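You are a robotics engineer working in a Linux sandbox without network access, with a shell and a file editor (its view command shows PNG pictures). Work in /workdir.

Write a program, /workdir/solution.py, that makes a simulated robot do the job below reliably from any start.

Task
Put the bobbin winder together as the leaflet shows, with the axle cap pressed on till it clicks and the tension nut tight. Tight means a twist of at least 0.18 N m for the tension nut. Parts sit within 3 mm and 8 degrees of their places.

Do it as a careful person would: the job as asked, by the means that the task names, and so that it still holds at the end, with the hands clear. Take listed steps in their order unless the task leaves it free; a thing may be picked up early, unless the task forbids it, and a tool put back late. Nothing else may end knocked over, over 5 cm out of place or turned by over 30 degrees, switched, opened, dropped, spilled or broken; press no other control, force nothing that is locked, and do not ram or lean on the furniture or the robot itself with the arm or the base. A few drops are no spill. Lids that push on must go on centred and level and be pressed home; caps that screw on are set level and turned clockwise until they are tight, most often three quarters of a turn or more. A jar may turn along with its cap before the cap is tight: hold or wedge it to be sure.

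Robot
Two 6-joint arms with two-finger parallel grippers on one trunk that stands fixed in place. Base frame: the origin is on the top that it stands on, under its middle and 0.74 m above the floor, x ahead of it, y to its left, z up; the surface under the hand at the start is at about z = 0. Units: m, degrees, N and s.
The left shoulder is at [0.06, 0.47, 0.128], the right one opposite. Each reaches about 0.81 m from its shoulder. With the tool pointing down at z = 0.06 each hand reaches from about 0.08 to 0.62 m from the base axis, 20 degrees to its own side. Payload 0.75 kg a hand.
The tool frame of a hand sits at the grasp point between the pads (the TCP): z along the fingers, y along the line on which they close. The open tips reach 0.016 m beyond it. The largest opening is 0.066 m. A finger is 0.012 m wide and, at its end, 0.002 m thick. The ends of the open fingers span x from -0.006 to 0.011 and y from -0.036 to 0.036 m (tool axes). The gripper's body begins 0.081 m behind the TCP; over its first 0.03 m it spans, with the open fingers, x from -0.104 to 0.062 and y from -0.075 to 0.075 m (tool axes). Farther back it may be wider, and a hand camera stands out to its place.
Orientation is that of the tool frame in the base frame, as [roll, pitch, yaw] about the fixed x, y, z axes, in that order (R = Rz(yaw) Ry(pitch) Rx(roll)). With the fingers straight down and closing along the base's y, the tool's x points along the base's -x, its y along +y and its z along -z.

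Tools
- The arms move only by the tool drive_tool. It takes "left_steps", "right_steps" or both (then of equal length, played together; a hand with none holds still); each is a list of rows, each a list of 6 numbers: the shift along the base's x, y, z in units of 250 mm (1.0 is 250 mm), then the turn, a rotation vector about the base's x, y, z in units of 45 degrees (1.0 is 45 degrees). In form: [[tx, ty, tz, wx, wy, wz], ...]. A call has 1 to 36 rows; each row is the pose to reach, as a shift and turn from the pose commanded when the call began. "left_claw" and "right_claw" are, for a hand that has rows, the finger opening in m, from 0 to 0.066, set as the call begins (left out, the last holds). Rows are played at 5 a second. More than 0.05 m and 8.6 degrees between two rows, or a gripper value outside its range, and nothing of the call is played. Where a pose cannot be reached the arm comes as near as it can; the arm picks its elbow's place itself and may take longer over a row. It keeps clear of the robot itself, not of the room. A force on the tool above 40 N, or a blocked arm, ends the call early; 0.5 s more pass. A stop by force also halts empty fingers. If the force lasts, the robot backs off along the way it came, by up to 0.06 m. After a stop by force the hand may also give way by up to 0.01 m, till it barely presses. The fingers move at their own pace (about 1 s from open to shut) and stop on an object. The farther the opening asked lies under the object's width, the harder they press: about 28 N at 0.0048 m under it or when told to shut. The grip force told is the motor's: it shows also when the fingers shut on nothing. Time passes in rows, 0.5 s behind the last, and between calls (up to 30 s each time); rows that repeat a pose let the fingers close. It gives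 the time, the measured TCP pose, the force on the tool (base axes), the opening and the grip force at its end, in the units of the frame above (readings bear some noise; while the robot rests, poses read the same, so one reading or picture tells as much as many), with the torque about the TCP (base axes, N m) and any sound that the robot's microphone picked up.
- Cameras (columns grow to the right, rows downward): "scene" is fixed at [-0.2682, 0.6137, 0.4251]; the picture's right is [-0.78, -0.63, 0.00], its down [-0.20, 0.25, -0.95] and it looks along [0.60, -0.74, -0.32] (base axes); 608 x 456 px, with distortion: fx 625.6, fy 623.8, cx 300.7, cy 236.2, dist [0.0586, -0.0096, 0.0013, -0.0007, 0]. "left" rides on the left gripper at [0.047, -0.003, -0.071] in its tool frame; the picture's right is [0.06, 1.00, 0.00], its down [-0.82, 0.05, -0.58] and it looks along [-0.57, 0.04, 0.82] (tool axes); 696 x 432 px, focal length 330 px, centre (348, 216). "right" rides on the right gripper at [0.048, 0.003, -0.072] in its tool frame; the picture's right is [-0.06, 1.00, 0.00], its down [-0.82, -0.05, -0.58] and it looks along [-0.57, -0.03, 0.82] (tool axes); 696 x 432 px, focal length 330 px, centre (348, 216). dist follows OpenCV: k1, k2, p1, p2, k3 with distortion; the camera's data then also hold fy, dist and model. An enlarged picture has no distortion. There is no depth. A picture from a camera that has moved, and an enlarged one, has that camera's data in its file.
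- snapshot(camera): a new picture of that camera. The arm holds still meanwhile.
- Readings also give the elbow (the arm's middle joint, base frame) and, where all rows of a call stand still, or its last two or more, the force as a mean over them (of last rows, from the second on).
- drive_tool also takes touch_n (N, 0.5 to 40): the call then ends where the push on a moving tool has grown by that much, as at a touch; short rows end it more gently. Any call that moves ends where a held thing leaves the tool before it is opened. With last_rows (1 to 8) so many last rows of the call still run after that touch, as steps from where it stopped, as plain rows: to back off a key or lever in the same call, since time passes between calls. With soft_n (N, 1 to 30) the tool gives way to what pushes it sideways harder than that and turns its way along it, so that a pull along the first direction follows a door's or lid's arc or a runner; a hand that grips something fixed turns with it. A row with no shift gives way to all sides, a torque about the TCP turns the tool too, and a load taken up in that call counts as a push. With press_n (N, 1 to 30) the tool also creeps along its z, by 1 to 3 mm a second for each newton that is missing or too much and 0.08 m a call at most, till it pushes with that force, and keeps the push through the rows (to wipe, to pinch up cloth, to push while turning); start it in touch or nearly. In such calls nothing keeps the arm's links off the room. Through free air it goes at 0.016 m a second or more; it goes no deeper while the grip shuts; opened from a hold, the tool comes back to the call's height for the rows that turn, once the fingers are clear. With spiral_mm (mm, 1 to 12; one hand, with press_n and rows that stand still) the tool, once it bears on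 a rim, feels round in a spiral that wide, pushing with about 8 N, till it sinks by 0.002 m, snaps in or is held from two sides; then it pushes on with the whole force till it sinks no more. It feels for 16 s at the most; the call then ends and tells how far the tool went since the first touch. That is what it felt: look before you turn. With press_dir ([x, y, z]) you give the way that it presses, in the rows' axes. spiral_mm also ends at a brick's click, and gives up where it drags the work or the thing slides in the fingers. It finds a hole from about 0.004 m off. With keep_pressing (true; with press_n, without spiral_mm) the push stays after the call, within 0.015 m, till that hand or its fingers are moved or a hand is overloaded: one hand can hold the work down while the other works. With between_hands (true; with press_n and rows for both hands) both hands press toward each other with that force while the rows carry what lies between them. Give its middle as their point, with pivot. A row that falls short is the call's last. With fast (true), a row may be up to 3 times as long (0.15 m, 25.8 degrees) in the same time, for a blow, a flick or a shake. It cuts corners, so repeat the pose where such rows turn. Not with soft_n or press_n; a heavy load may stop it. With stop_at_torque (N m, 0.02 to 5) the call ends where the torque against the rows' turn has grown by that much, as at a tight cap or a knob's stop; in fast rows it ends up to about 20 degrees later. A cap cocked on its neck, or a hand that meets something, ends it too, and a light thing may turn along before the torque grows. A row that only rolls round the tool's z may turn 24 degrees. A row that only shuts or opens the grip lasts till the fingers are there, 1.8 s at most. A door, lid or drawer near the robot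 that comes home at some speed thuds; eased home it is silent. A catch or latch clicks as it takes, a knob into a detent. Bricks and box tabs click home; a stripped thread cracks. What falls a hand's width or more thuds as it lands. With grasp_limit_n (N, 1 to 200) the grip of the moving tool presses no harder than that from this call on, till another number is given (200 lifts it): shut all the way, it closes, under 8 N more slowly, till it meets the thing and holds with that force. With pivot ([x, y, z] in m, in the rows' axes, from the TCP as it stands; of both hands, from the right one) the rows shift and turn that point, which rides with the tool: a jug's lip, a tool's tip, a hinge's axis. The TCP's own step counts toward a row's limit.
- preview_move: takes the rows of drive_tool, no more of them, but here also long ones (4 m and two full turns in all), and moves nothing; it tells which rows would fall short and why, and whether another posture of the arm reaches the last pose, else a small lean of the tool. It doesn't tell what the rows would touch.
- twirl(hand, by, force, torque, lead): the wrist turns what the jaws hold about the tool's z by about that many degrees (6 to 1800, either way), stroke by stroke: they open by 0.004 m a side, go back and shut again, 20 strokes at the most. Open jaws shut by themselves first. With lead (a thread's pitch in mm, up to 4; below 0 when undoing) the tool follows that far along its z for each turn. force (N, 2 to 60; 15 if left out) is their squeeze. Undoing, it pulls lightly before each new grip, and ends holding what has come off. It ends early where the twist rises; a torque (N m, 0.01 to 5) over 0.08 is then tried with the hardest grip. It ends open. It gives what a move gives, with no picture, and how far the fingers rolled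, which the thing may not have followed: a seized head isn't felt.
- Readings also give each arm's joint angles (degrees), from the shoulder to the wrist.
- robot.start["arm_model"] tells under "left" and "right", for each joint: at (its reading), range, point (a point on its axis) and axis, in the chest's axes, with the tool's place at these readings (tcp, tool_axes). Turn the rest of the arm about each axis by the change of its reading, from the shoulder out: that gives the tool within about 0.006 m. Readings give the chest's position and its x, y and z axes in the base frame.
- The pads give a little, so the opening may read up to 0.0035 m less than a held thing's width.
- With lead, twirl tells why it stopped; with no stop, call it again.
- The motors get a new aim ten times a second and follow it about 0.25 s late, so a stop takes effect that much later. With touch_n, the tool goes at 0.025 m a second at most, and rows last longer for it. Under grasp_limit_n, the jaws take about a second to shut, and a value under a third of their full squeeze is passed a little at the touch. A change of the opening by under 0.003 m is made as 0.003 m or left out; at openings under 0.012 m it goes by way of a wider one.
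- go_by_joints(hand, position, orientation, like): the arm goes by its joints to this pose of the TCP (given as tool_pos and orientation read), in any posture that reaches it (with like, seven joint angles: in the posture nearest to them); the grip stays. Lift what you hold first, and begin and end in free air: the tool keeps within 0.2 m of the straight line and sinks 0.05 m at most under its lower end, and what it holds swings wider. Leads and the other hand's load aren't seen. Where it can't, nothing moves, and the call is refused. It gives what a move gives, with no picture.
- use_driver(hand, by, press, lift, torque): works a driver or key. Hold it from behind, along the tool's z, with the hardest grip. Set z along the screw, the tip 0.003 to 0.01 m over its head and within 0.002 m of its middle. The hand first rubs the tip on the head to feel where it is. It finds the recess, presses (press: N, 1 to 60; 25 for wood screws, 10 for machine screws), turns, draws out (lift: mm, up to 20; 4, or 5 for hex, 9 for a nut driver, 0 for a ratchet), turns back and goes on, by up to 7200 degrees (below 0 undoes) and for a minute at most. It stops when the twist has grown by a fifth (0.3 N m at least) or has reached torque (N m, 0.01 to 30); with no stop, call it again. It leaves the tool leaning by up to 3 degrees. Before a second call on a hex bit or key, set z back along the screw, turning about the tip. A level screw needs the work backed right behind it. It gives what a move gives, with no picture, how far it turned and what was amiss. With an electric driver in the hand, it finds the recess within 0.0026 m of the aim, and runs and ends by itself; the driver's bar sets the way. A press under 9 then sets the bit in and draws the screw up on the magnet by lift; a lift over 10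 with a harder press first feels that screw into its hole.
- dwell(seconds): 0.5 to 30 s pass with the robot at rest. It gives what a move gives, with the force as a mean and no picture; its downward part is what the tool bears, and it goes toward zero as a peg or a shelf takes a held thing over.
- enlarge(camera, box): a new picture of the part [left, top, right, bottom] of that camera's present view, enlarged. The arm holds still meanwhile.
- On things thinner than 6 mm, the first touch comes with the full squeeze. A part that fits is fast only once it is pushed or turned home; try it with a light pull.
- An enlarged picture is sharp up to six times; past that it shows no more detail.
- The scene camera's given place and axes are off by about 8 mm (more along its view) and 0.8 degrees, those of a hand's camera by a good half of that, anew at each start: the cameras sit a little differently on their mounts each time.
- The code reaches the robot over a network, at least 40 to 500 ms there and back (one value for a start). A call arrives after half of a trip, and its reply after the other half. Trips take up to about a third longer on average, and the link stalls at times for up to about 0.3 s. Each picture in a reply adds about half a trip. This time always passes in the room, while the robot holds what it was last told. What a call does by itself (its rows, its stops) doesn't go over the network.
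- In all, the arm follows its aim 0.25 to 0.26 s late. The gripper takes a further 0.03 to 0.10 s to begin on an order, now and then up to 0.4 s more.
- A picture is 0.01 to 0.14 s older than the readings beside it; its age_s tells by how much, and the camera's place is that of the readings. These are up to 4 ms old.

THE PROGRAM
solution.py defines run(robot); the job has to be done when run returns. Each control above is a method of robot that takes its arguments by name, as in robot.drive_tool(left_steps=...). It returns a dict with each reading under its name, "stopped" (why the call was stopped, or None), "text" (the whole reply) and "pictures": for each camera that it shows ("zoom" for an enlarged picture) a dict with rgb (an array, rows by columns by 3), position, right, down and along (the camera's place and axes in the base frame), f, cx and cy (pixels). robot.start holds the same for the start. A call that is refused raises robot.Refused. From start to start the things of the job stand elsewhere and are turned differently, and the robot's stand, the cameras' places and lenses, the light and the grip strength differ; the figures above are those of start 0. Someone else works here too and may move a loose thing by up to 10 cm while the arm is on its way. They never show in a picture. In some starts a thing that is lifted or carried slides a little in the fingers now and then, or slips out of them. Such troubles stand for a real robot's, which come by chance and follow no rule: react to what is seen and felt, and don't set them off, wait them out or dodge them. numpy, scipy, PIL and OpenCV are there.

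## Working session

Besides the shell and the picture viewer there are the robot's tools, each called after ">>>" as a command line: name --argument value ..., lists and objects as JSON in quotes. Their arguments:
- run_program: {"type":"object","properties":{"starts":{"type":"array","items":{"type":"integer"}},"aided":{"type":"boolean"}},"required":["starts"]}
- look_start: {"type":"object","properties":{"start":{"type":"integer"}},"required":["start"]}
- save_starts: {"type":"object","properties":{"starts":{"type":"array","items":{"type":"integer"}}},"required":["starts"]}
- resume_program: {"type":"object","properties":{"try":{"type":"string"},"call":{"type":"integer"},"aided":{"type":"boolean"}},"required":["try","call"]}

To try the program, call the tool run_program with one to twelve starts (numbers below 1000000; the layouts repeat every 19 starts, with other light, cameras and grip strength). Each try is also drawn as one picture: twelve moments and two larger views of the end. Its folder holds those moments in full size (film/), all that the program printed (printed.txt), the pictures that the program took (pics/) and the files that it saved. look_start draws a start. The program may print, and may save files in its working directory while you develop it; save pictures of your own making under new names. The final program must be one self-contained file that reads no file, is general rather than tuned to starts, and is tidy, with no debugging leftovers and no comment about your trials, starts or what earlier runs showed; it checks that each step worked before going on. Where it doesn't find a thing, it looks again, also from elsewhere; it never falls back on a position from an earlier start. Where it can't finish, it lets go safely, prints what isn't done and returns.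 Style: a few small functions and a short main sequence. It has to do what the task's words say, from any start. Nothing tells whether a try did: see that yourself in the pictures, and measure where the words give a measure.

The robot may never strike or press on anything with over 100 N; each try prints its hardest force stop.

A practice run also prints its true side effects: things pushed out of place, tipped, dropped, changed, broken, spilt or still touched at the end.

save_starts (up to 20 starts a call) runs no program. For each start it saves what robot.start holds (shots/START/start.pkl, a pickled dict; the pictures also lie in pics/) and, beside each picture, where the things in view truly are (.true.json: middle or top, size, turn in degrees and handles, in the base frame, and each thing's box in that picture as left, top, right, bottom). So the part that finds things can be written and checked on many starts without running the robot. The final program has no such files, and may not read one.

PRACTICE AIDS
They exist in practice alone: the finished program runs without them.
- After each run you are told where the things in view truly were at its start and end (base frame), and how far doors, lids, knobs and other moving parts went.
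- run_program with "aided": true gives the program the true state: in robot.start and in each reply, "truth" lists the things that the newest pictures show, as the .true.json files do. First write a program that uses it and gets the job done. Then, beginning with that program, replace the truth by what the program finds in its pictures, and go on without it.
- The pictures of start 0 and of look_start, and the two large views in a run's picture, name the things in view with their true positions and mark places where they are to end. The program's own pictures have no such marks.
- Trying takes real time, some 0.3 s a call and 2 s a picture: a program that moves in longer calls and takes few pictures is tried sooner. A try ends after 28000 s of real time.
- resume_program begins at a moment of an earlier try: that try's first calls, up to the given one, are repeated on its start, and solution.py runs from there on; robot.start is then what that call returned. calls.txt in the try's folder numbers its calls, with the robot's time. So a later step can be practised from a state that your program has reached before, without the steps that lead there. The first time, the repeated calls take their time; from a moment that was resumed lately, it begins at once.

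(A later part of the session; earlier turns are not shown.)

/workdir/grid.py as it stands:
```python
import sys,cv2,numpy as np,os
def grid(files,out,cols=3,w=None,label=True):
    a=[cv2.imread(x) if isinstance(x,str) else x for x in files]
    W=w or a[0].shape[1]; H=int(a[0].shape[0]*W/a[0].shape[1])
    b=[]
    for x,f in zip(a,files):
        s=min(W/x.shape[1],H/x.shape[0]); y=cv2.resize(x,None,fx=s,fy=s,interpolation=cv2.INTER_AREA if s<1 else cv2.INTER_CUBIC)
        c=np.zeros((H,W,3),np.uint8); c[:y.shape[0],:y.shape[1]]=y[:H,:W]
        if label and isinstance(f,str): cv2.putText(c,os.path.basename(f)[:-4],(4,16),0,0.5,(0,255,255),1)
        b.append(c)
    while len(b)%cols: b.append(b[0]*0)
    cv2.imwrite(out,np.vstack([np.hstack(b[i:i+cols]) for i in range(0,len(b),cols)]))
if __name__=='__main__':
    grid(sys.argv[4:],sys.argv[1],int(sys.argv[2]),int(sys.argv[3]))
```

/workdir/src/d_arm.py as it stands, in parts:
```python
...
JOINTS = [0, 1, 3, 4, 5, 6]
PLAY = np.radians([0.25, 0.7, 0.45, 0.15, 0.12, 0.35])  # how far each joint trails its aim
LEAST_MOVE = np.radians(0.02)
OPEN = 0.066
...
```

View /workdir/v/a.png

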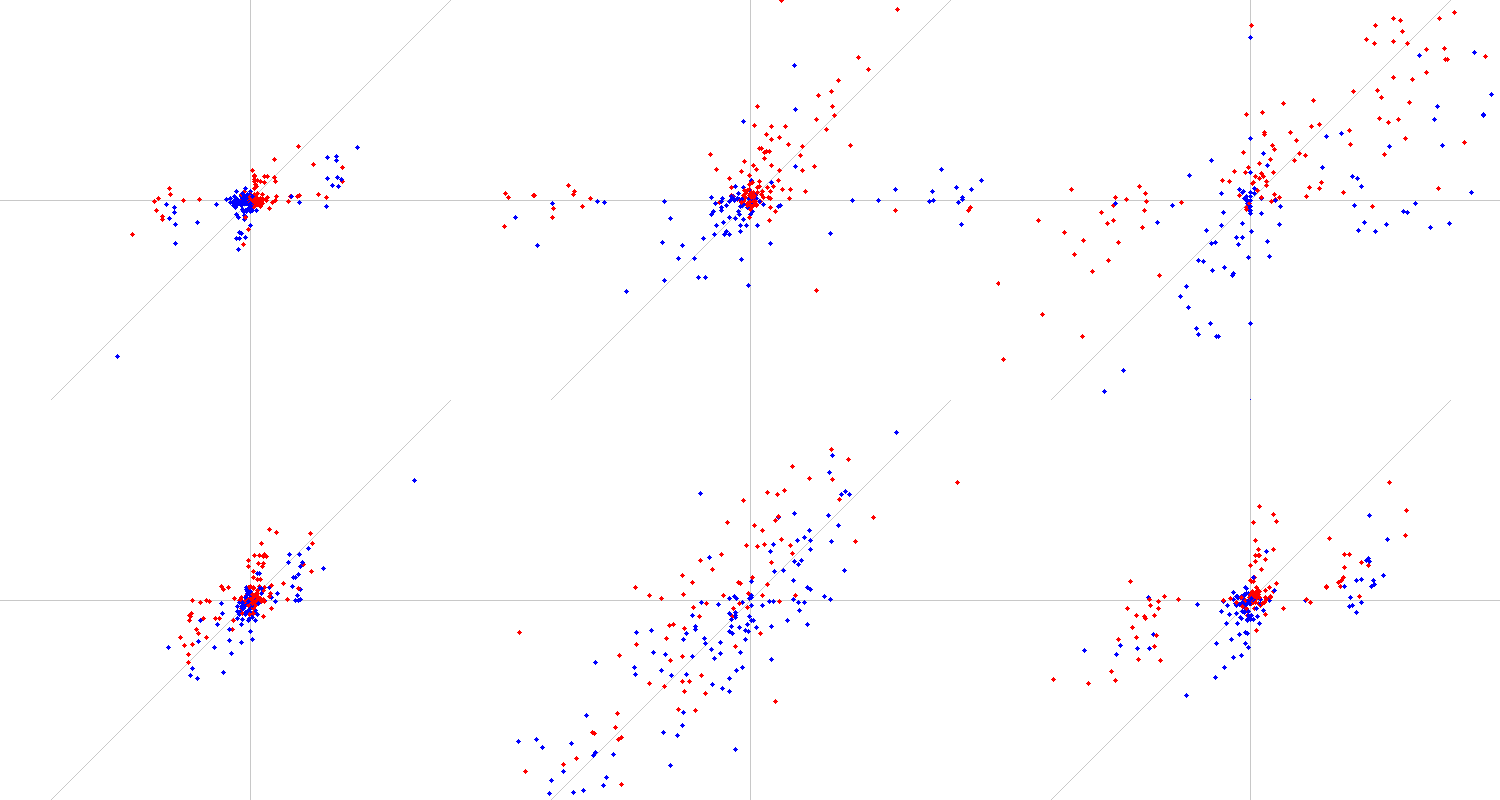

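```bash
cd /workdir; sed -i 's/LEAST_MOVE = np.radians(0.02)/LEAST_MOVE = np.radians(0.08)/; s/PLAY = np.radians(\[0.25, 0.7, 0.45, 0.15, 0.12, 0.35\])/PLAY = np.radians([0.22, 0.62, 0.4, 0.12, 0.08, 0.28])/' src/d_arm.py; python3 grid.py v/a.png 3 620 $(ls runs/013_start1/pics/*.png | tail -12)
```

```text
(no output)
```

View /workdir/v/a.png

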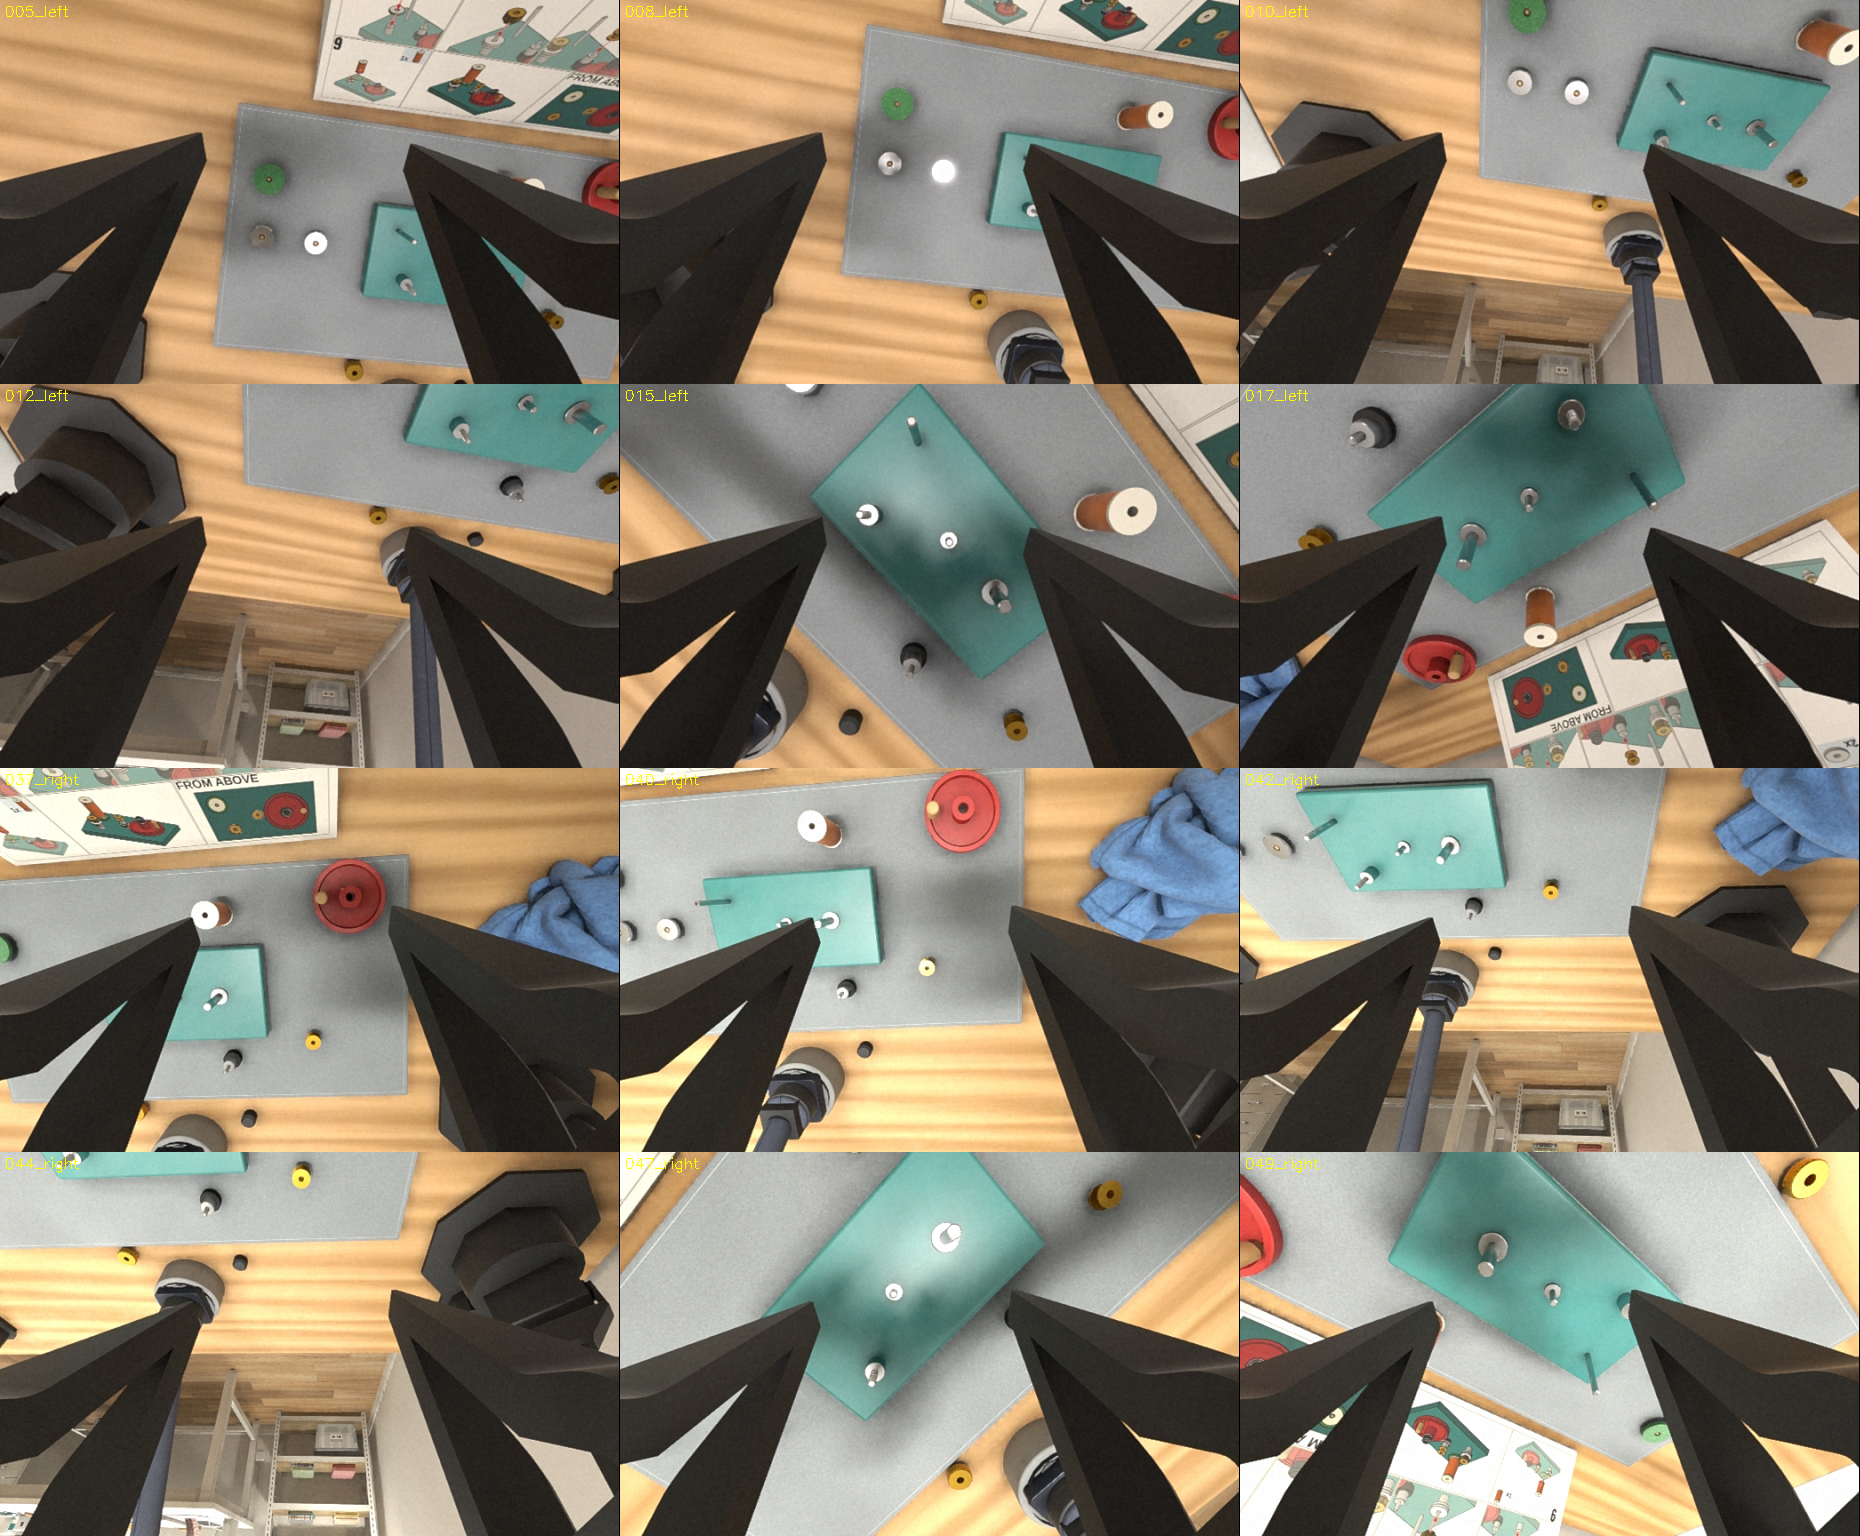

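```bash
cd /workdir && ls && wc -l src/*
```

```text
X.pkl
X12.pkl
X2.pkl
an10.py
an10b.py
an11.py
an12.py
an12b.py
build.py
cover.py
cover2.py
cover3.py
dev.py
devtail.py
eng0.py
grid.py
kin0.py
lib0.py
main_servo.py
main_survey.py
mbase.py
mbase2.py
mfing.py
mfing2.py
mont.py
mpart.py
pics
plot.py
runs
shots
solution.py
src
start0
t1.py
v
   88 src/a_head.py
   55 src/b_model.py
  270 src/c_vision.py
  145 src/d_arm.py
  558 total
```

```bash
cd /workdir && cat src/a_head.py src/b_model.py
```

```text
"""Puts the bobbin winder together in the order of its leaflet.

The hand cameras measure the fingers, the winder base and each part by fitting their outlines to
the edges in a picture. Lengths are in m unless they are multiplied by MM, angles in degrees unless
they are joint angles. A pose is a 4 x 4 matrix in the robot's base frame.
"""
from collections import namedtuple
from functools import cached_property

import cv2
import numpy as np
from scipy.ndimage import gaussian_filter1d, maximum_filter
from scipy.optimize import least_squares
from scipy.spatial.transform import Rotation

MM = 0.001
X, Y, Z = np.eye(3)


# ---------------------------------------------------------------- poses

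def unit(v):
    return v / np.maximum(np.linalg.norm(v, axis=-1, keepdims=True), 1e-12)


def frame(rotation=np.eye(3), position=(0, 0, 0)):
    pose = np.eye(4)
    pose[:3, :3], pose[:3, 3] = rotation, position
    return pose


def inverse(pose):
    return frame(pose[:3, :3].T, -pose[:3, 3] @ pose[:3, :3])


def carry(pose, points):
    return np.asarray(points) @ pose[:3, :3].T + pose[:3, 3]


def shifted(pose, by):
    return frame(pose[:3, :3], pose[:3, 3] + by)


def spin(rotvec):
    """The rotation matrix of a rotation vector in radians."""
    return cv2.Rodrigues(np.asarray(rotvec, float))[0]


def turn(axis, degrees):
    return spin(np.radians(degrees) * axis)


def turn_onto(a, b):
    """The least rotation that takes the direction a to the direction b."""
    axis = np.cross(a, b)
    return spin(unit(axis) * np.arctan2(np.linalg.norm(axis), a @ b))


def turned(pose, rotation, about):
    return frame(rotation @ pose[:3, :3], about + rotation @ (pose[:3, 3] - about))


def difference(a, b):
    """Shift and rotation vector that lead from pose a to pose b."""
    return np.r_[b[:3, 3] - a[:3, 3], Rotation.from_matrix(b[:3, :3] @ a[:3, :3].T).as_rotvec()]


def moved(pose, by):
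    return frame(spin(by[3:]) @ pose[:3, :3], pose[:3, 3] + by[:3])


def angle(a, b):
    return np.degrees(np.arccos(np.clip(unit(a) @ unit(b), -1, 1)))


def heading(v):
    return np.degrees(np.arctan2(v[1], v[0]))


def wrapped(degrees):
    return (degrees + 180) % 360 - 180


def pointing_down(yaw=0.0, lean=0.0):
    """Tool axes: the hand camera faces along yaw, and lean tips the fingers back toward it."""
    return turn(Z, yaw) @ turn(Y, lean) @ np.diag([-1.0, 1.0, -1.0])


# ---------------------------------------------------------------- the things of the job

Pin = namedtuple("Pin", "foot radius top collar seat")
Part = namedtuple("Part", "name pin seat height radius rings drums width tips")


def pin_in_mm(x, y, *sizes):
    return Pin(np.array([x, y, 0]) * MM, *np.multiply(sizes, MM))


def part_in_mm(name, pin, seat, rings, drums, width, tips):
    """A turned part. Its frame is in the middle of its underside, which ends at the height seat.

    rings are its edges (radius, height) and drums its solid lengths (radius, bottom, top). The
    fingers take it where it has this width, with their tips that far above its underside.
    """
    rings, drums = np.multiply(rings, MM), np.multiply(drums, MM)
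    return Part(name, pin, seat * MM, rings[:, 1].max(), rings[:, 0].max(), rings, drums, width * MM, tips * MM)


# The winder base's frame is in the middle of its plate's top, x toward the axle.
PLATE, PLATE_ROUNDING, PLATE_TOP = np.array([220, 124, 18]) * MM, 3 * MM, 24 * MM
AXLE = pin_in_mm(52, 0, 5, 44.8, 11, 3.9)
STUB = pin_in_mm(-6, 0, 3, 23.6, 7, 3.9)
STUD = pin_in_mm(-62, -32, 3, 42.5, 8, 18)
SPOOL_PIN = pin_in_mm(-78, 32, 3, 52.8, 0, 0)
SHAFT = pin_in_mm(-6, 0, 2.8, 45, 8, 30)
PINS = (AXLE, STUB, STUD, SPOOL_PIN)

SPINDLE = part_in_mm("tyred spindle", STUB, 4, [(12.5, 1.5), (12.5, 10.5), (8, 12), (8, 25.5), (7.5, 26), (2.8, 26), (2.8, 40), (1.8, 41)],
                     [(12.5, 1.5, 10.5), (8, 12, 25.5), (2.8, 26, 40)], 16, 14)
WHEEL = part_in_mm("crank wheel", AXLE, 4, [(45, 1), (45, 11), (44, 12), (39, 12), (37, 9), (13, 9), (13, 29.3), (5.25, 29.3)],
                   [(45, 1, 9), (13, 9, 29.3)], 26, 14)
CAP = part_in_mm("axle cap", AXLE, 34, [(11, 0), (11, 13), (8, 16)], [(11, 0, 13), (8, 13, 16)], 22, 3)
DISC = part_in_mm("tension disc", STUD, 18, [(15, 0.5), (15, 3.5), (14.5, 4), (4.3, 4)], [(15, 0.5, 3.5)], 30, -1)
UPPER_DISC = DISC._replace(name="second tension disc", seat=DISC.seat + DISC.height)
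NUT = part_in_mm("tension nut", STUD, 26, [(12.8, 5), (12.8, 14), (12, 15), (4.1, 15), (8, 0)], [(8, 0, 5), (12.8, 5, 14)], 26, 4)
BOBBIN = part_in_mm("bobbin", SHAFT, 30, [(10, 0), (10, 0.8), (10, 11.2), (10, 12), (3.15, 12)],
                    [(10, 0, 0.8), (4.1, 0.8, 11.2), (10, 11.2, 12)], 20, -1)
FELT = part_in_mm("spool felt", SPOOL_PIN, 0, [(20, 0.5), (20, 4.5), (19.5, 5), (4.6, 5), (3.6, 4)], [(20, 0.5, 4.5)], 40, 0)
SPOOL = part_in_mm("thread spool", SPOOL_PIN, 5, [(15, 0), (15, 3), (14.25, 3), (15, 53), (15, 56), (3.45, 56)],
                   [(15, 0, 3), (14.25, 3, 53), (15, 53, 56)], 29, 38)
PARTS = (SPINDLE, WHEEL, CAP, DISC, UPPER_DISC, NUT, BOBBIN, FELT, SPOOL)

# A finger in the tool frame, y counted from its inner face: what it covers in a picture, and its
# edges there (from, to, the way out, samples).
TIP = np.array([2.5, 0, 16]) * MM
FINGER_COVER = np.array([(7.3, 0, 16), (7.3, 1.6, 16), (15.3, 19, -24), (15.3, 300, -24), (-28, 300, -55),
                         (-28, 7, -55), (-2.3, 0, 15.5)]) * MM
FINGER_EDGES = (((7.3, 1.6, 16), (11.3, 10.25, -3.8), (0, 1, 1), 16),
                ((-2.3, -0.1, 15.5), (-13, 2.9, -13.8), (0, -1, 0), 18),
                ((7.3, 0.05, 16), (-2.3, -0.1, 15.5), (0, -1, 1), 12),
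                ((7.3, 0.05, 16), (7.3, 1.6, 16), (1, 0, 1), 2))
```

```bash
cd /workdir && cat src/c_vision.py src/d_arm.py
```

```text
# ---------------------------------------------------------------- pictures

def camera_pose(picture):
    axes = np.array([picture["right"], picture["down"], picture["along"]]).T
    return frame(Rotation.from_matrix(axes).as_matrix(), picture["position"])


class View:
    """A picture with its camera and, for a hand camera, the pose and opening of that hand."""

    def __init__(self, picture, camera, tool=None, gap=0.0):
        self.rgb, self.camera, self.tool, self.gap = picture["rgb"], camera, tool, gap
        self.eye, self.f = camera[:3, 3], picture["f"]
        self.middle = np.array([picture["cx"], picture["cy"]]) - 0.5
        self.size = np.array(self.rgb.shape[1::-1])
        if "dist" in picture:
            lens = np.array([[self.f, 0, self.middle[0]], [0, picture["fy"], self.middle[1]], [0, 0, 1]])
            pinhole = np.array([[self.f, 0, self.middle[0]], [0, self.f, self.middle[1]], [0, 0, 1]])
            self.rgb = cv2.undistort(self.rgb, lens, np.asarray(picture["dist"], float), None, pinhole)

    def depth(self, points):
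        return np.maximum((points - self.eye) @ self.camera[:3, 2], 2 * MM)

    def pixels(self, points):
        across = (points - self.eye) @ self.camera[:3, :2]
        return self.middle + self.f * across / self.depth(points)[..., None]

    def on_level(self, pixels, height):
        """Where the rays through these pixels meet a level plane."""
        rays = (np.asarray(pixels) - self.middle) / self.f @ self.camera[:3, :2].T + self.camera[:3, 2]
        return self.eye + rays * (height - self.eye[2]) / np.minimum(rays[..., 2:], -0.01)

    @cached_property
    def colour(self):
        return cv2.GaussianBlur(self.rgb.astype(np.float32), (0, 0), 0.7)

    @cached_property
    def teal(self):
        red, green = self.colour[..., 0], self.colour[..., 1]
        return (green - red) / (cv2.GaussianBlur(green, (0, 0), 6) + 30)

    @cached_property
    def dark(self):
        return 0.5 / (1 + (self.colour.mean(2) / 75) ** 3)

    def channel(self, kinds):
        return self.dark if kinds[0] == DARK_INSIDE else self.teal

    @cached_property
    def blind(self):
        """The pixels at the picture's border and on the fingers."""
        free = np.ones(self.rgb.shape[:2], np.uint8)
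        for side in (1, -1) if self.tool is not None else ():
            corners = (FINGER_COVER + self.gap / 2 * Y) * [1, side, 1]
            cv2.fillPoly(free, [self.pixels(carry(self.tool, corners)).astype(np.int32)], 0)
        blind = cv2.distanceTransform(free, cv2.DIST_L2, 3) < self.f * 0.009
        blind[:4] = blind[-4:] = blind[:, :4] = blind[:, -4:] = True
        return blind

    def shows(self, points):
        column, row = np.moveaxis(np.clip(self.pixels(points), 0, self.size - 1).astype(int), -1, 0)
        return ~self.blind[row, column]


def sample(image, pixels):
    pixels = np.asarray(pixels, np.float32)
    return cv2.remap(image, pixels[..., 0], pixels[..., 1], cv2.INTER_LINEAR, borderMode=cv2.BORDER_REPLICATE)


# ---------------------------------------------------------------- outlines
# An outline is an array with one row for each sample of an edge: its point, its tangent, the way
# out of the shape and what to look for there.

ANY_EDGE, TEAL_INSIDE, TEAL_OUTSIDE, DARK_INSIDE = 0, 1, -1, 2


def samples(points, tangents, outward, kind):
    return np.hstack([*np.broadcast_arrays(points, tangents, outward), np.full((len(points), 1), kind)])


def circle(middle, radius, count, kind=ANY_EDGE):
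    angles = (np.arange(count) + 0.5) * 2 * np.pi / count
    outward = np.stack([np.cos(angles), np.sin(angles), 0 * angles], 1)
    return samples(middle + radius * outward, np.cross(Z, outward), outward, kind)


def flank(a, b, radius, eye, toward, count, kind=ANY_EDGE):
    """One side of the silhouette of a rod from a to b."""
    along = unit(b - a)
    to_eye = eye - a - along * ((eye - a) @ along)
    across = unit(np.cross(along, to_eye))
    share = min(radius / np.linalg.norm(to_eye), 1.0)
    outward = unit(to_eye) * share + across * np.sign(across @ toward) * np.sqrt(1 - share ** 2)
    points = a + np.outer((np.arange(count) + 0.5) / count, b - a)
    return samples(points + radius * outward, along, outward, kind)


def behind(points, eye, drums):
    """Which points upright drums (x, y, radius, bottom, top) hide from the eye."""
    rays, hidden = eye - points, np.zeros(len(points), bool)
    rise = np.where(abs(rays[:, 2]) < 1e-9, 1e-9, rays[:, 2])
    for x, y, radius, bottom, top in drums:
        ends = np.sort([(bottom - points[:, 2]) / rise, (top - points[:, 2]) / rise], axis=0)
        first, last = np.maximum(ends[0], 0), np.minimum(ends[1], 1)
        offsets = points[:, :2] - [x, y]
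        nearest = np.clip(-(offsets * rays[:, :2]).sum(1) / ((rays[:, :2] ** 2).sum(1) + 1e-12), first, last)
        hidden |= (last > first) & (np.linalg.norm(offsets + nearest[:, None] * rays[:, :2], axis=1) < radius)
    return hidden


def part_outline(part, eye):
    rows = [circle(height * Z, radius, int(np.clip(radius / MM * 5, 20, 100))) for radius, height in part.rings]
    for radius, bottom, top in part.drums:
        count = int((top - bottom) / (1.6 * MM))
        if count >= 3 and np.linalg.norm(eye[:2]) > 1.3 * radius:
            rows += [flank(bottom * Z, top * Z, radius, eye, side * np.cross(Z, eye), count) for side in (1, -1)]
    rows = np.vstack(rows)
    solid = [(0, 0, radius - 0.15 * MM, bottom + 0.1 * MM, top - 0.1 * MM) for radius, bottom, top in part.drums]
    return rows[~behind(rows[:, :3], eye, solid)]


def base_outline(eye, fitted=()):
    """The rim of the plate and the bright faces of its pins, but not what fitted parts cover."""
    rows, half = [], PLATE[:2] / 2 - PLATE_ROUNDING
    for k, (out, along) in enumerate(((X, Y), (Y, X))):
        for side in (1, -1):
            middle, reach = side * half[k] * out - PLATE_ROUNDING * Z, (half[1 - k] - 4 * MM) * along
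            if side * eye[k] < half[k] + 2 * PLATE_ROUNDING:
                rows.append(flank(middle - reach, middle + reach, PLATE_ROUNDING, eye, side * out + Z,
                                  (36, 60)[k], TEAL_INSIDE))
    solid = []
    for pin in PINS:
        rows.append(circle(pin.foot + (pin.top - MM) * Z, pin.radius, 20, TEAL_OUTSIDE))
        if pin.collar:
            rows.append(circle(pin.foot + pin.seat * Z, pin.collar, 44, TEAL_OUTSIDE))
        solid.append((*pin.foot[:2], pin.radius + MM, 0, pin.top - 3 * MM))
    solid += [(*part.pin.foot[:2], part.radius + 2 * MM, 0, part.seat + part.height + 4 * MM) for part in fitted]
    rows = np.vstack(rows)
    return rows[~behind(rows[:, :3], eye, solid)]


def finger_outline(gap):
    rows = []
    for a, b, outward, count in FINGER_EDGES:
        points = (a + np.outer((np.arange(count) + 0.5) / count, np.subtract(b, a))) * MM + gap / 2 * Y
        rows += [samples(points * mirror, unit(np.subtract(b, a)) * mirror, np.multiply(outward, mirror), DARK_INSIDE)
                 for mirror in ([1, 1, 1], [1, -1, 1])]
    return np.vstack(rows)


# ---------------------------------------------------------------- fitting outlines to pictures

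Fit = namedtuple("Fit", "pose share count spread")


def placed_outline(view, outline, pose, hidden=None):
    """The samples that the view shows: their points, their normals in the picture and their kinds."""
    rows = outline(carry(inverse(pose), view.eye))
    points = carry(pose, rows[:, :3])
    shown = view.shows(points)
    if hidden:
        shown &= ~hidden(view, points)
    rows, points = rows[shown], points[shown]
    pixels = view.pixels(points)
    tangents, outward = (view.pixels(points + 1e-4 * rows[:, k:k + 3] @ pose[:3, :3].T) - pixels for k in (3, 6))
    normals = unit(tangents[:, ::-1] * [-1, 1])
    return points, normals * np.where((normals * outward).sum(1) < 0, -1, 1)[:, None], rows[:, 9]


def nearest_edges(view, points, normals, kinds, reach):
    """Pixels of the best edge along each normal, and which samples found one."""
    pixels = view.pixels(points)
    limits = np.maximum(reach * view.f / view.depth(points), 2.0)[:, None]
    steps = np.arange(-np.ceil(limits.max()) - 3, np.ceil(limits.max()) + 3.1, 0.5)
    lines = pixels[:, None] + steps[:, None] * normals[:, None]
    beside = (normals[:, ::-1] * [-1, 1])[:, None]

    def slopes(image):
        return 2 * gaussian_filter1d(sum(sample(image, lines + k * beside) for k in (-1.5, 0, 1.5)) / 3, 1.6, 1, 1)

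    if kinds.any():
        strength = -slopes(view.channel(kinds)) * np.sign(kinds)[:, None] / 0.009
    else:
        strength = np.linalg.norm(slopes(view.colour), axis=2) / 2.2
    peaks = (strength >= np.roll(strength, 1, 1)) & (strength > np.roll(strength, -1, 1))
    peaks &= (strength > 1) & (abs(steps) <= limits)
    best = np.clip((peaks * np.sqrt(abs(strength)) * np.exp(-0.5 * (steps / limits) ** 2)).argmax(1), 1, len(steps) - 2)
    a, b, c = (strength[np.arange(len(best)), best + k] for k in (-1, 0, 1))
    offsets = steps[best] + np.clip(0.25 * (a - c) / np.minimum(a - 2 * b + c, -1e-9), -0.25, 0.25)
    return pixels + offsets[:, None] * normals, peaks.any(1)


def misfits(view, pose, local, normals, edges):
    """How far samples lie from their edges, the derivative by the pose, and the noise, all in m."""
    points = carry(pose, local)
    pixels, scale = view.pixels(points), view.depth(points) / view.f
    by_shift = np.c_[normals, -((pixels - view.middle) * normals).sum(1) / view.f] @ view.camera[:3, :3].T
    return (((pixels - edges) * normals).sum(1) * scale, np.c_[by_shift, np.cross(points - pose[:3, 3], by_shift)],
            np.hypot(0.3 * scale, 0.05 * MM))


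def fit(views, outline, pose, reaches, hidden=None, tilt=5.0, shift=0.02):
    """Draws the pose onto the edges, looking for them within each reach (mm) in turn.

    tilt and shift tell how far the given pose may be off. The fit holds the pose, the share and
    count of samples that lie on an edge, and the covariance of the pose.
    """
    guess, prior = pose, np.diag(np.r_[[shift] * 3, [np.radians(tilt)] * 3] ** -2.0)
    for reach in np.multiply(reaches, MM):
        matches, shown = [], 0
        for view in views:
            points, normals, kinds = placed_outline(view, outline, pose, hidden)
            if len(points):
                edges, found = nearest_edges(view, points, normals, kinds, reach)
                matches.append((view, carry(inverse(pose), points[found]), normals[found], edges[found]))
                shown += len(points)
        if not matches:
            return Fit(pose, 0.0, 0, np.linalg.inv(prior))
        for _ in range(4):
            errors, slopes, noise = map(np.concatenate, zip(*(misfits(m[0], pose, *m[1:]) for m in matches)))
            width = np.maximum(reach / 4, 1.5 * noise)
            weights = 1 / (1 + (errors / width) ** 2) ** 2 / (2 * width) ** 2
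            stiffness = (slopes.T * weights) @ slopes + prior
            pose = moved(pose, np.linalg.solve(stiffness, prior @ difference(pose, guess) - slopes.T @ (weights * errors)))
    count = int((abs(errors) < 2.5 * noise).sum())
    return Fit(pose, count / shown, count, np.linalg.inv(stiffness))


def edge_support(view, points, normals, kinds, shifts, step):
    """For each shift of the samples, how well edges run along them (0 to 1)."""
    blur = max(0.6 * step * view.f / view.depth(points).mean(), 0.8)
    if kinds.any():
        image = cv2.GaussianBlur(view.channel(kinds), (0, 0), blur)
        field = np.dstack([cv2.Sobel(image, -1, *d) / 8 for d in ((1, 0), (0, 1))])
    else:
        gx, gy = (cv2.Sobel(np.log(view.colour + 20), -1, *d) / 8 for d in ((1, 0), (0, 1)))
        field = cv2.GaussianBlur(np.dstack([(gx * gx).sum(2), (gx * gy).sum(2), (gy * gy).sum(2)]), (0, 0), blur)
    field[view.blind] = 0
    scores, (nx, ny) = [], normals.T.astype(np.float32)
    for some in np.array_split(shifts, len(shifts) // 4000 + 1):
        values = np.moveaxis(sample(field, view.pixels(points + some[:, None])), -1, 0)
        if kinds.any():
            gx, gy = values
            strength = (-(gx * nx + gy * ny) * np.sign(kinds) - abs(gx * ny - gy * nx)) * blur / 0.03
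        else:
            xx, xy, yy = values
            across = np.maximum(xx * nx * nx + 2 * xy * nx * ny + yy * ny * ny, 0)
            strength = (np.sqrt(across) - np.sqrt(np.maximum(xx + yy - across, 0))) * np.sqrt(blur) / 0.05
        strength = np.maximum(strength, 0)
        scores.append((strength / (1 + strength)).mean(1))
    return np.concatenate(scores)


def search(view, outline, pose, span, rise, step, hidden=None, keep=3):
    """The poses with the most edge support, within span beside the given one and rise along the ray."""
    points, normals, kinds = placed_outline(view, outline, pose, hidden)
    if len(points) < 10:
        return []
    ray = unit(pose[:3, 3] - view.eye)
    beside = unit(np.cross(view.camera[:3, 1], ray))
    counts = int(span / step), int(span / step), int(rise / (5 * step))
    grid = np.stack(np.meshgrid(*(np.arange(-n, n + 1) for n in counts), indexing="ij"), -1)
    shifts = grid @ (step * np.array([beside, np.cross(ray, beside), 5 * ray]))
    every = slice(None, None, max(1, len(points) // 70))
    scores = edge_support(view, points[every], normals[every], kinds[every], shifts.reshape(-1, 3), step)
    scores = scores.reshape(grid.shape[:3])
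    peaks = scores == maximum_filter(scores, (5, 5, 9))
    return [shifted(pose, shift) for shift in shifts[peaks][np.argsort(-scores[peaks])[:keep]]]


# ---------------------------------------------------------------- the arms

JOINTS = [0, 1, 3, 4, 5, 6]
PLAY = np.radians([0.22, 0.62, 0.4, 0.12, 0.08, 0.28])  # how far each joint trails its aim
LEAST_MOVE = np.radians(0.08)
OPEN = 0.066


class Trouble(Exception):
    """A step did not work out."""


def turn_between(axis, a, b):
    """The turn about the axis, in radians, that brings a nearest to b."""
    return np.arctan2(axis @ np.cross(a, b), a @ b - (a @ axis) * (b @ axis))


class Chain:
    """The kinematics of an arm, from the model that the robot gives."""

    def __init__(self, model, chest):
        self.rest, self.limits = np.radians(model["at"])[JOINTS], np.radians(model["range"])[JOINTS]
        self.points, self.axes = carry(chest, model["point"])[JOINTS], unit(np.array(model["axis"])[JOINTS])
        self.tool = frame(Rotation.from_matrix(np.transpose(model["tool_axes"])).as_matrix(), carry(chest, model["tcp"]))
        self.shoulder, self.elbow, self.wrist = self.points[[1, 2, 4]]
        self.wrist_in_tool = carry(inverse(self.tool), self.wrist)

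    def link(self, joints, count):
        """How the link behind so many joints has moved from its rest."""
        motion = np.eye(4)
        for point, axis, change in list(zip(self.points, self.axes, joints - self.rest))[:count]:
            rotation = spin(axis * change)
            motion = motion @ frame(rotation, point - rotation @ point)
        return motion

    def pose(self, joints):
        return self.link(joints, 6) @ self.tool

    def solve(self, pose):
        """The joint angles for a pose, elbow up and wrist bent down; out of reach, the arm is stretched."""
        axes, upper, fore = self.axes, self.elbow - self.shoulder, self.wrist - self.elbow
        reach, change = carry(pose, self.wrist_in_tool) - self.shoulder, np.zeros(6)
        change[0] = turn_between(axes[0], upper + fore, reach)
        cosine = (reach @ reach - upper @ upper - fore @ fore) / (2 * np.linalg.norm(upper) * np.linalg.norm(fore))
        change[2] = np.arccos(np.clip(cosine, -1, 1)) - turn_between(axes[2], upper, fore)
        change[1] = turn_between(axes[1], upper + spin(axes[2] * change[2]) @ fore, reach @ spin(axes[0] * change[0]))
        hand = self.link(self.rest + change, 3)[:3, :3].T @ pose[:3, :3] @ self.tool[:3, :3].T
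        outward = axes[5] * np.sign(axes[5] @ self.tool[:3, 2])
        change[4] = np.radians(angle(fore, hand @ outward)) - turn_between(axes[4], fore, outward)
        change[3] = turn_between(axes[3], spin(axes[4] * change[4]) @ outward, hand @ outward)
        roll = (spin(axes[3] * change[3]) @ spin(axes[4] * change[4])).T @ hand
        change[5] = turn_between(axes[5], axes[4], roll @ axes[4])
        return (self.rest + change + np.pi) % (2 * np.pi) - np.pi


class Arm:
    """One arm with its hand and camera. Poses are true ones: the readings put right by offsets."""

    def __init__(self, robot, name):
        self.robot, self.name, self.side = robot, name, 1 if name == "left" else -1
        self.chain = Chain(robot.start["arm_model"][name], frame(position=robot.start["chest position"]))
        self.offsets, self.lag = np.zeros(6), np.zeros(6)
        self.note(robot.start)
        self.lens = robot.start["pictures"][name]
        self.told_mount = self.mount = inverse(self.chain.pose(self.joints)) @ camera_pose(self.lens)

    def note(self, reply):
        rotation = Rotation.from_euler("xyz", reply[f"{self.name}_orientation"], degrees=True).as_matrix()
        self.joints = self.chain.solve(frame(rotation, reply[f"{self.name}_tool_pos"]))
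        self.gap, self.force = reply[f"{self.name}_finger_gap"], np.array(reply[f"{self.name}_ft_force"])
        return reply

    @property
    def pose(self):
        return self.chain.pose(self.joints + self.offsets)

    def joints_for(self, pose):
        return self.chain.solve(pose) - self.offsets

    def view_of(self, picture):
        self.joints = self.chain.solve(camera_pose(picture) @ inverse(self.told_mount))
        return View(picture, self.pose @ self.mount, self.pose, self.gap)

    def look(self):
        return self.view_of(self.robot.snapshot(camera=self.name)["pictures"][self.name])

    def look_at(self, point, reach):
        """An enlarged picture of all within reach of the point."""
        wide = View(self.lens, self.pose @ self.mount)
        half = wide.size / 2 * np.clip(2 * reach * wide.f / wide.depth(point) / wide.size[1], 0.2, 1)
        middle = np.clip(wide.pixels(point), half, wide.size - half)
        box = np.r_[middle - half, middle + half].round().astype(int).tolist()
        return self.view_of(self.robot.enlarge(camera=self.name, box=box)["pictures"]["zoom"])

    def drive(self, path, free=True, **options):
        """Plays rows of joint angles, leading each joint by its play. With free, nothing is touched."""
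        before, lag, aims = self.joints, self.lag, []
        for last, joints in zip([before, *path], path):
            lag = np.where(abs(joints - last) > LEAST_MOVE, np.sign(joints - last) * PLAY, lag)
            aims.append(joints + lag)
        start = self.chain.pose(before + self.lag)
        rows = [difference(start, self.chain.pose(aim)) / np.repeat([0.25, np.pi / 4], 3) for aim in aims]
        reply = self.note(self.robot.drive_tool(**{f"{self.name}_steps": np.array(rows).tolist()}, **options))
        self.lag = aims[-1] - self.joints
        if free:
            trust = np.exp(-0.5 * (abs(self.joints - before) > np.radians(0.03)) - abs(self.joints - before).max() / 0.1)
            self.lag = lag + trust * (self.lag - lag)
        if reply["stopped"]:
            self.lag = np.zeros(6)
        return reply

    def follow(self, path, **options):
        for start in range(0, len(path), 20):
            stopped = self.drive(path[start:start + 20], **options)["stopped"]
            if stopped:
                raise Trouble(f"the {self.name} arm was stopped: {stopped}")

    def sweep(self, pose):
        """Rows that take each joint straight to its angle for the pose."""
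        goal = self.joints_for(pose)
        poses = [self.chain.pose(joints) for joints in np.linspace(self.joints, goal, 9)]
        steps = np.array([difference(a, b) for a, b in zip(poses, poses[1:])])
        count = 8 * max(np.linalg.norm(steps[:, :3], axis=1).max() / 0.032, np.linalg.norm(steps[:, 3:], axis=1).max() / 0.115)
        return list(np.linspace(self.joints, goal, int(count) + 2)[1:])

    def line(self, pose, step):
        """Rows that take the hand straight to the pose."""
        start = self.pose
        way = difference(start, pose)
        count = int(max(np.linalg.norm(way[:3]) / step, np.linalg.norm(way[3:]) / 0.1)) + 1
        return [self.joints_for(moved(start, way * (k + 1) / count)) for k in range(count)]

    def settle(self, pose, within, tries=6, step=0.015):
        """Goes straight to the pose and corrects till it is within that distance. Tells what is left."""
        for _ in range(tries):
            if np.linalg.norm(difference(self.pose, pose) * np.repeat([1, 0.03], 3)) < within:
                break
            self.follow(self.line(pose, step))
        return np.linalg.norm(difference(self.pose, pose)[:3])

    def set_gap(self, gap):
        """Moves the fingers while the arm holds still."""
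        self.note(self.robot.drive_tool(**{f"{self.name}_steps": [[0.0] * 6] * 2, f"{self.name}_claw": float(gap)}))
```

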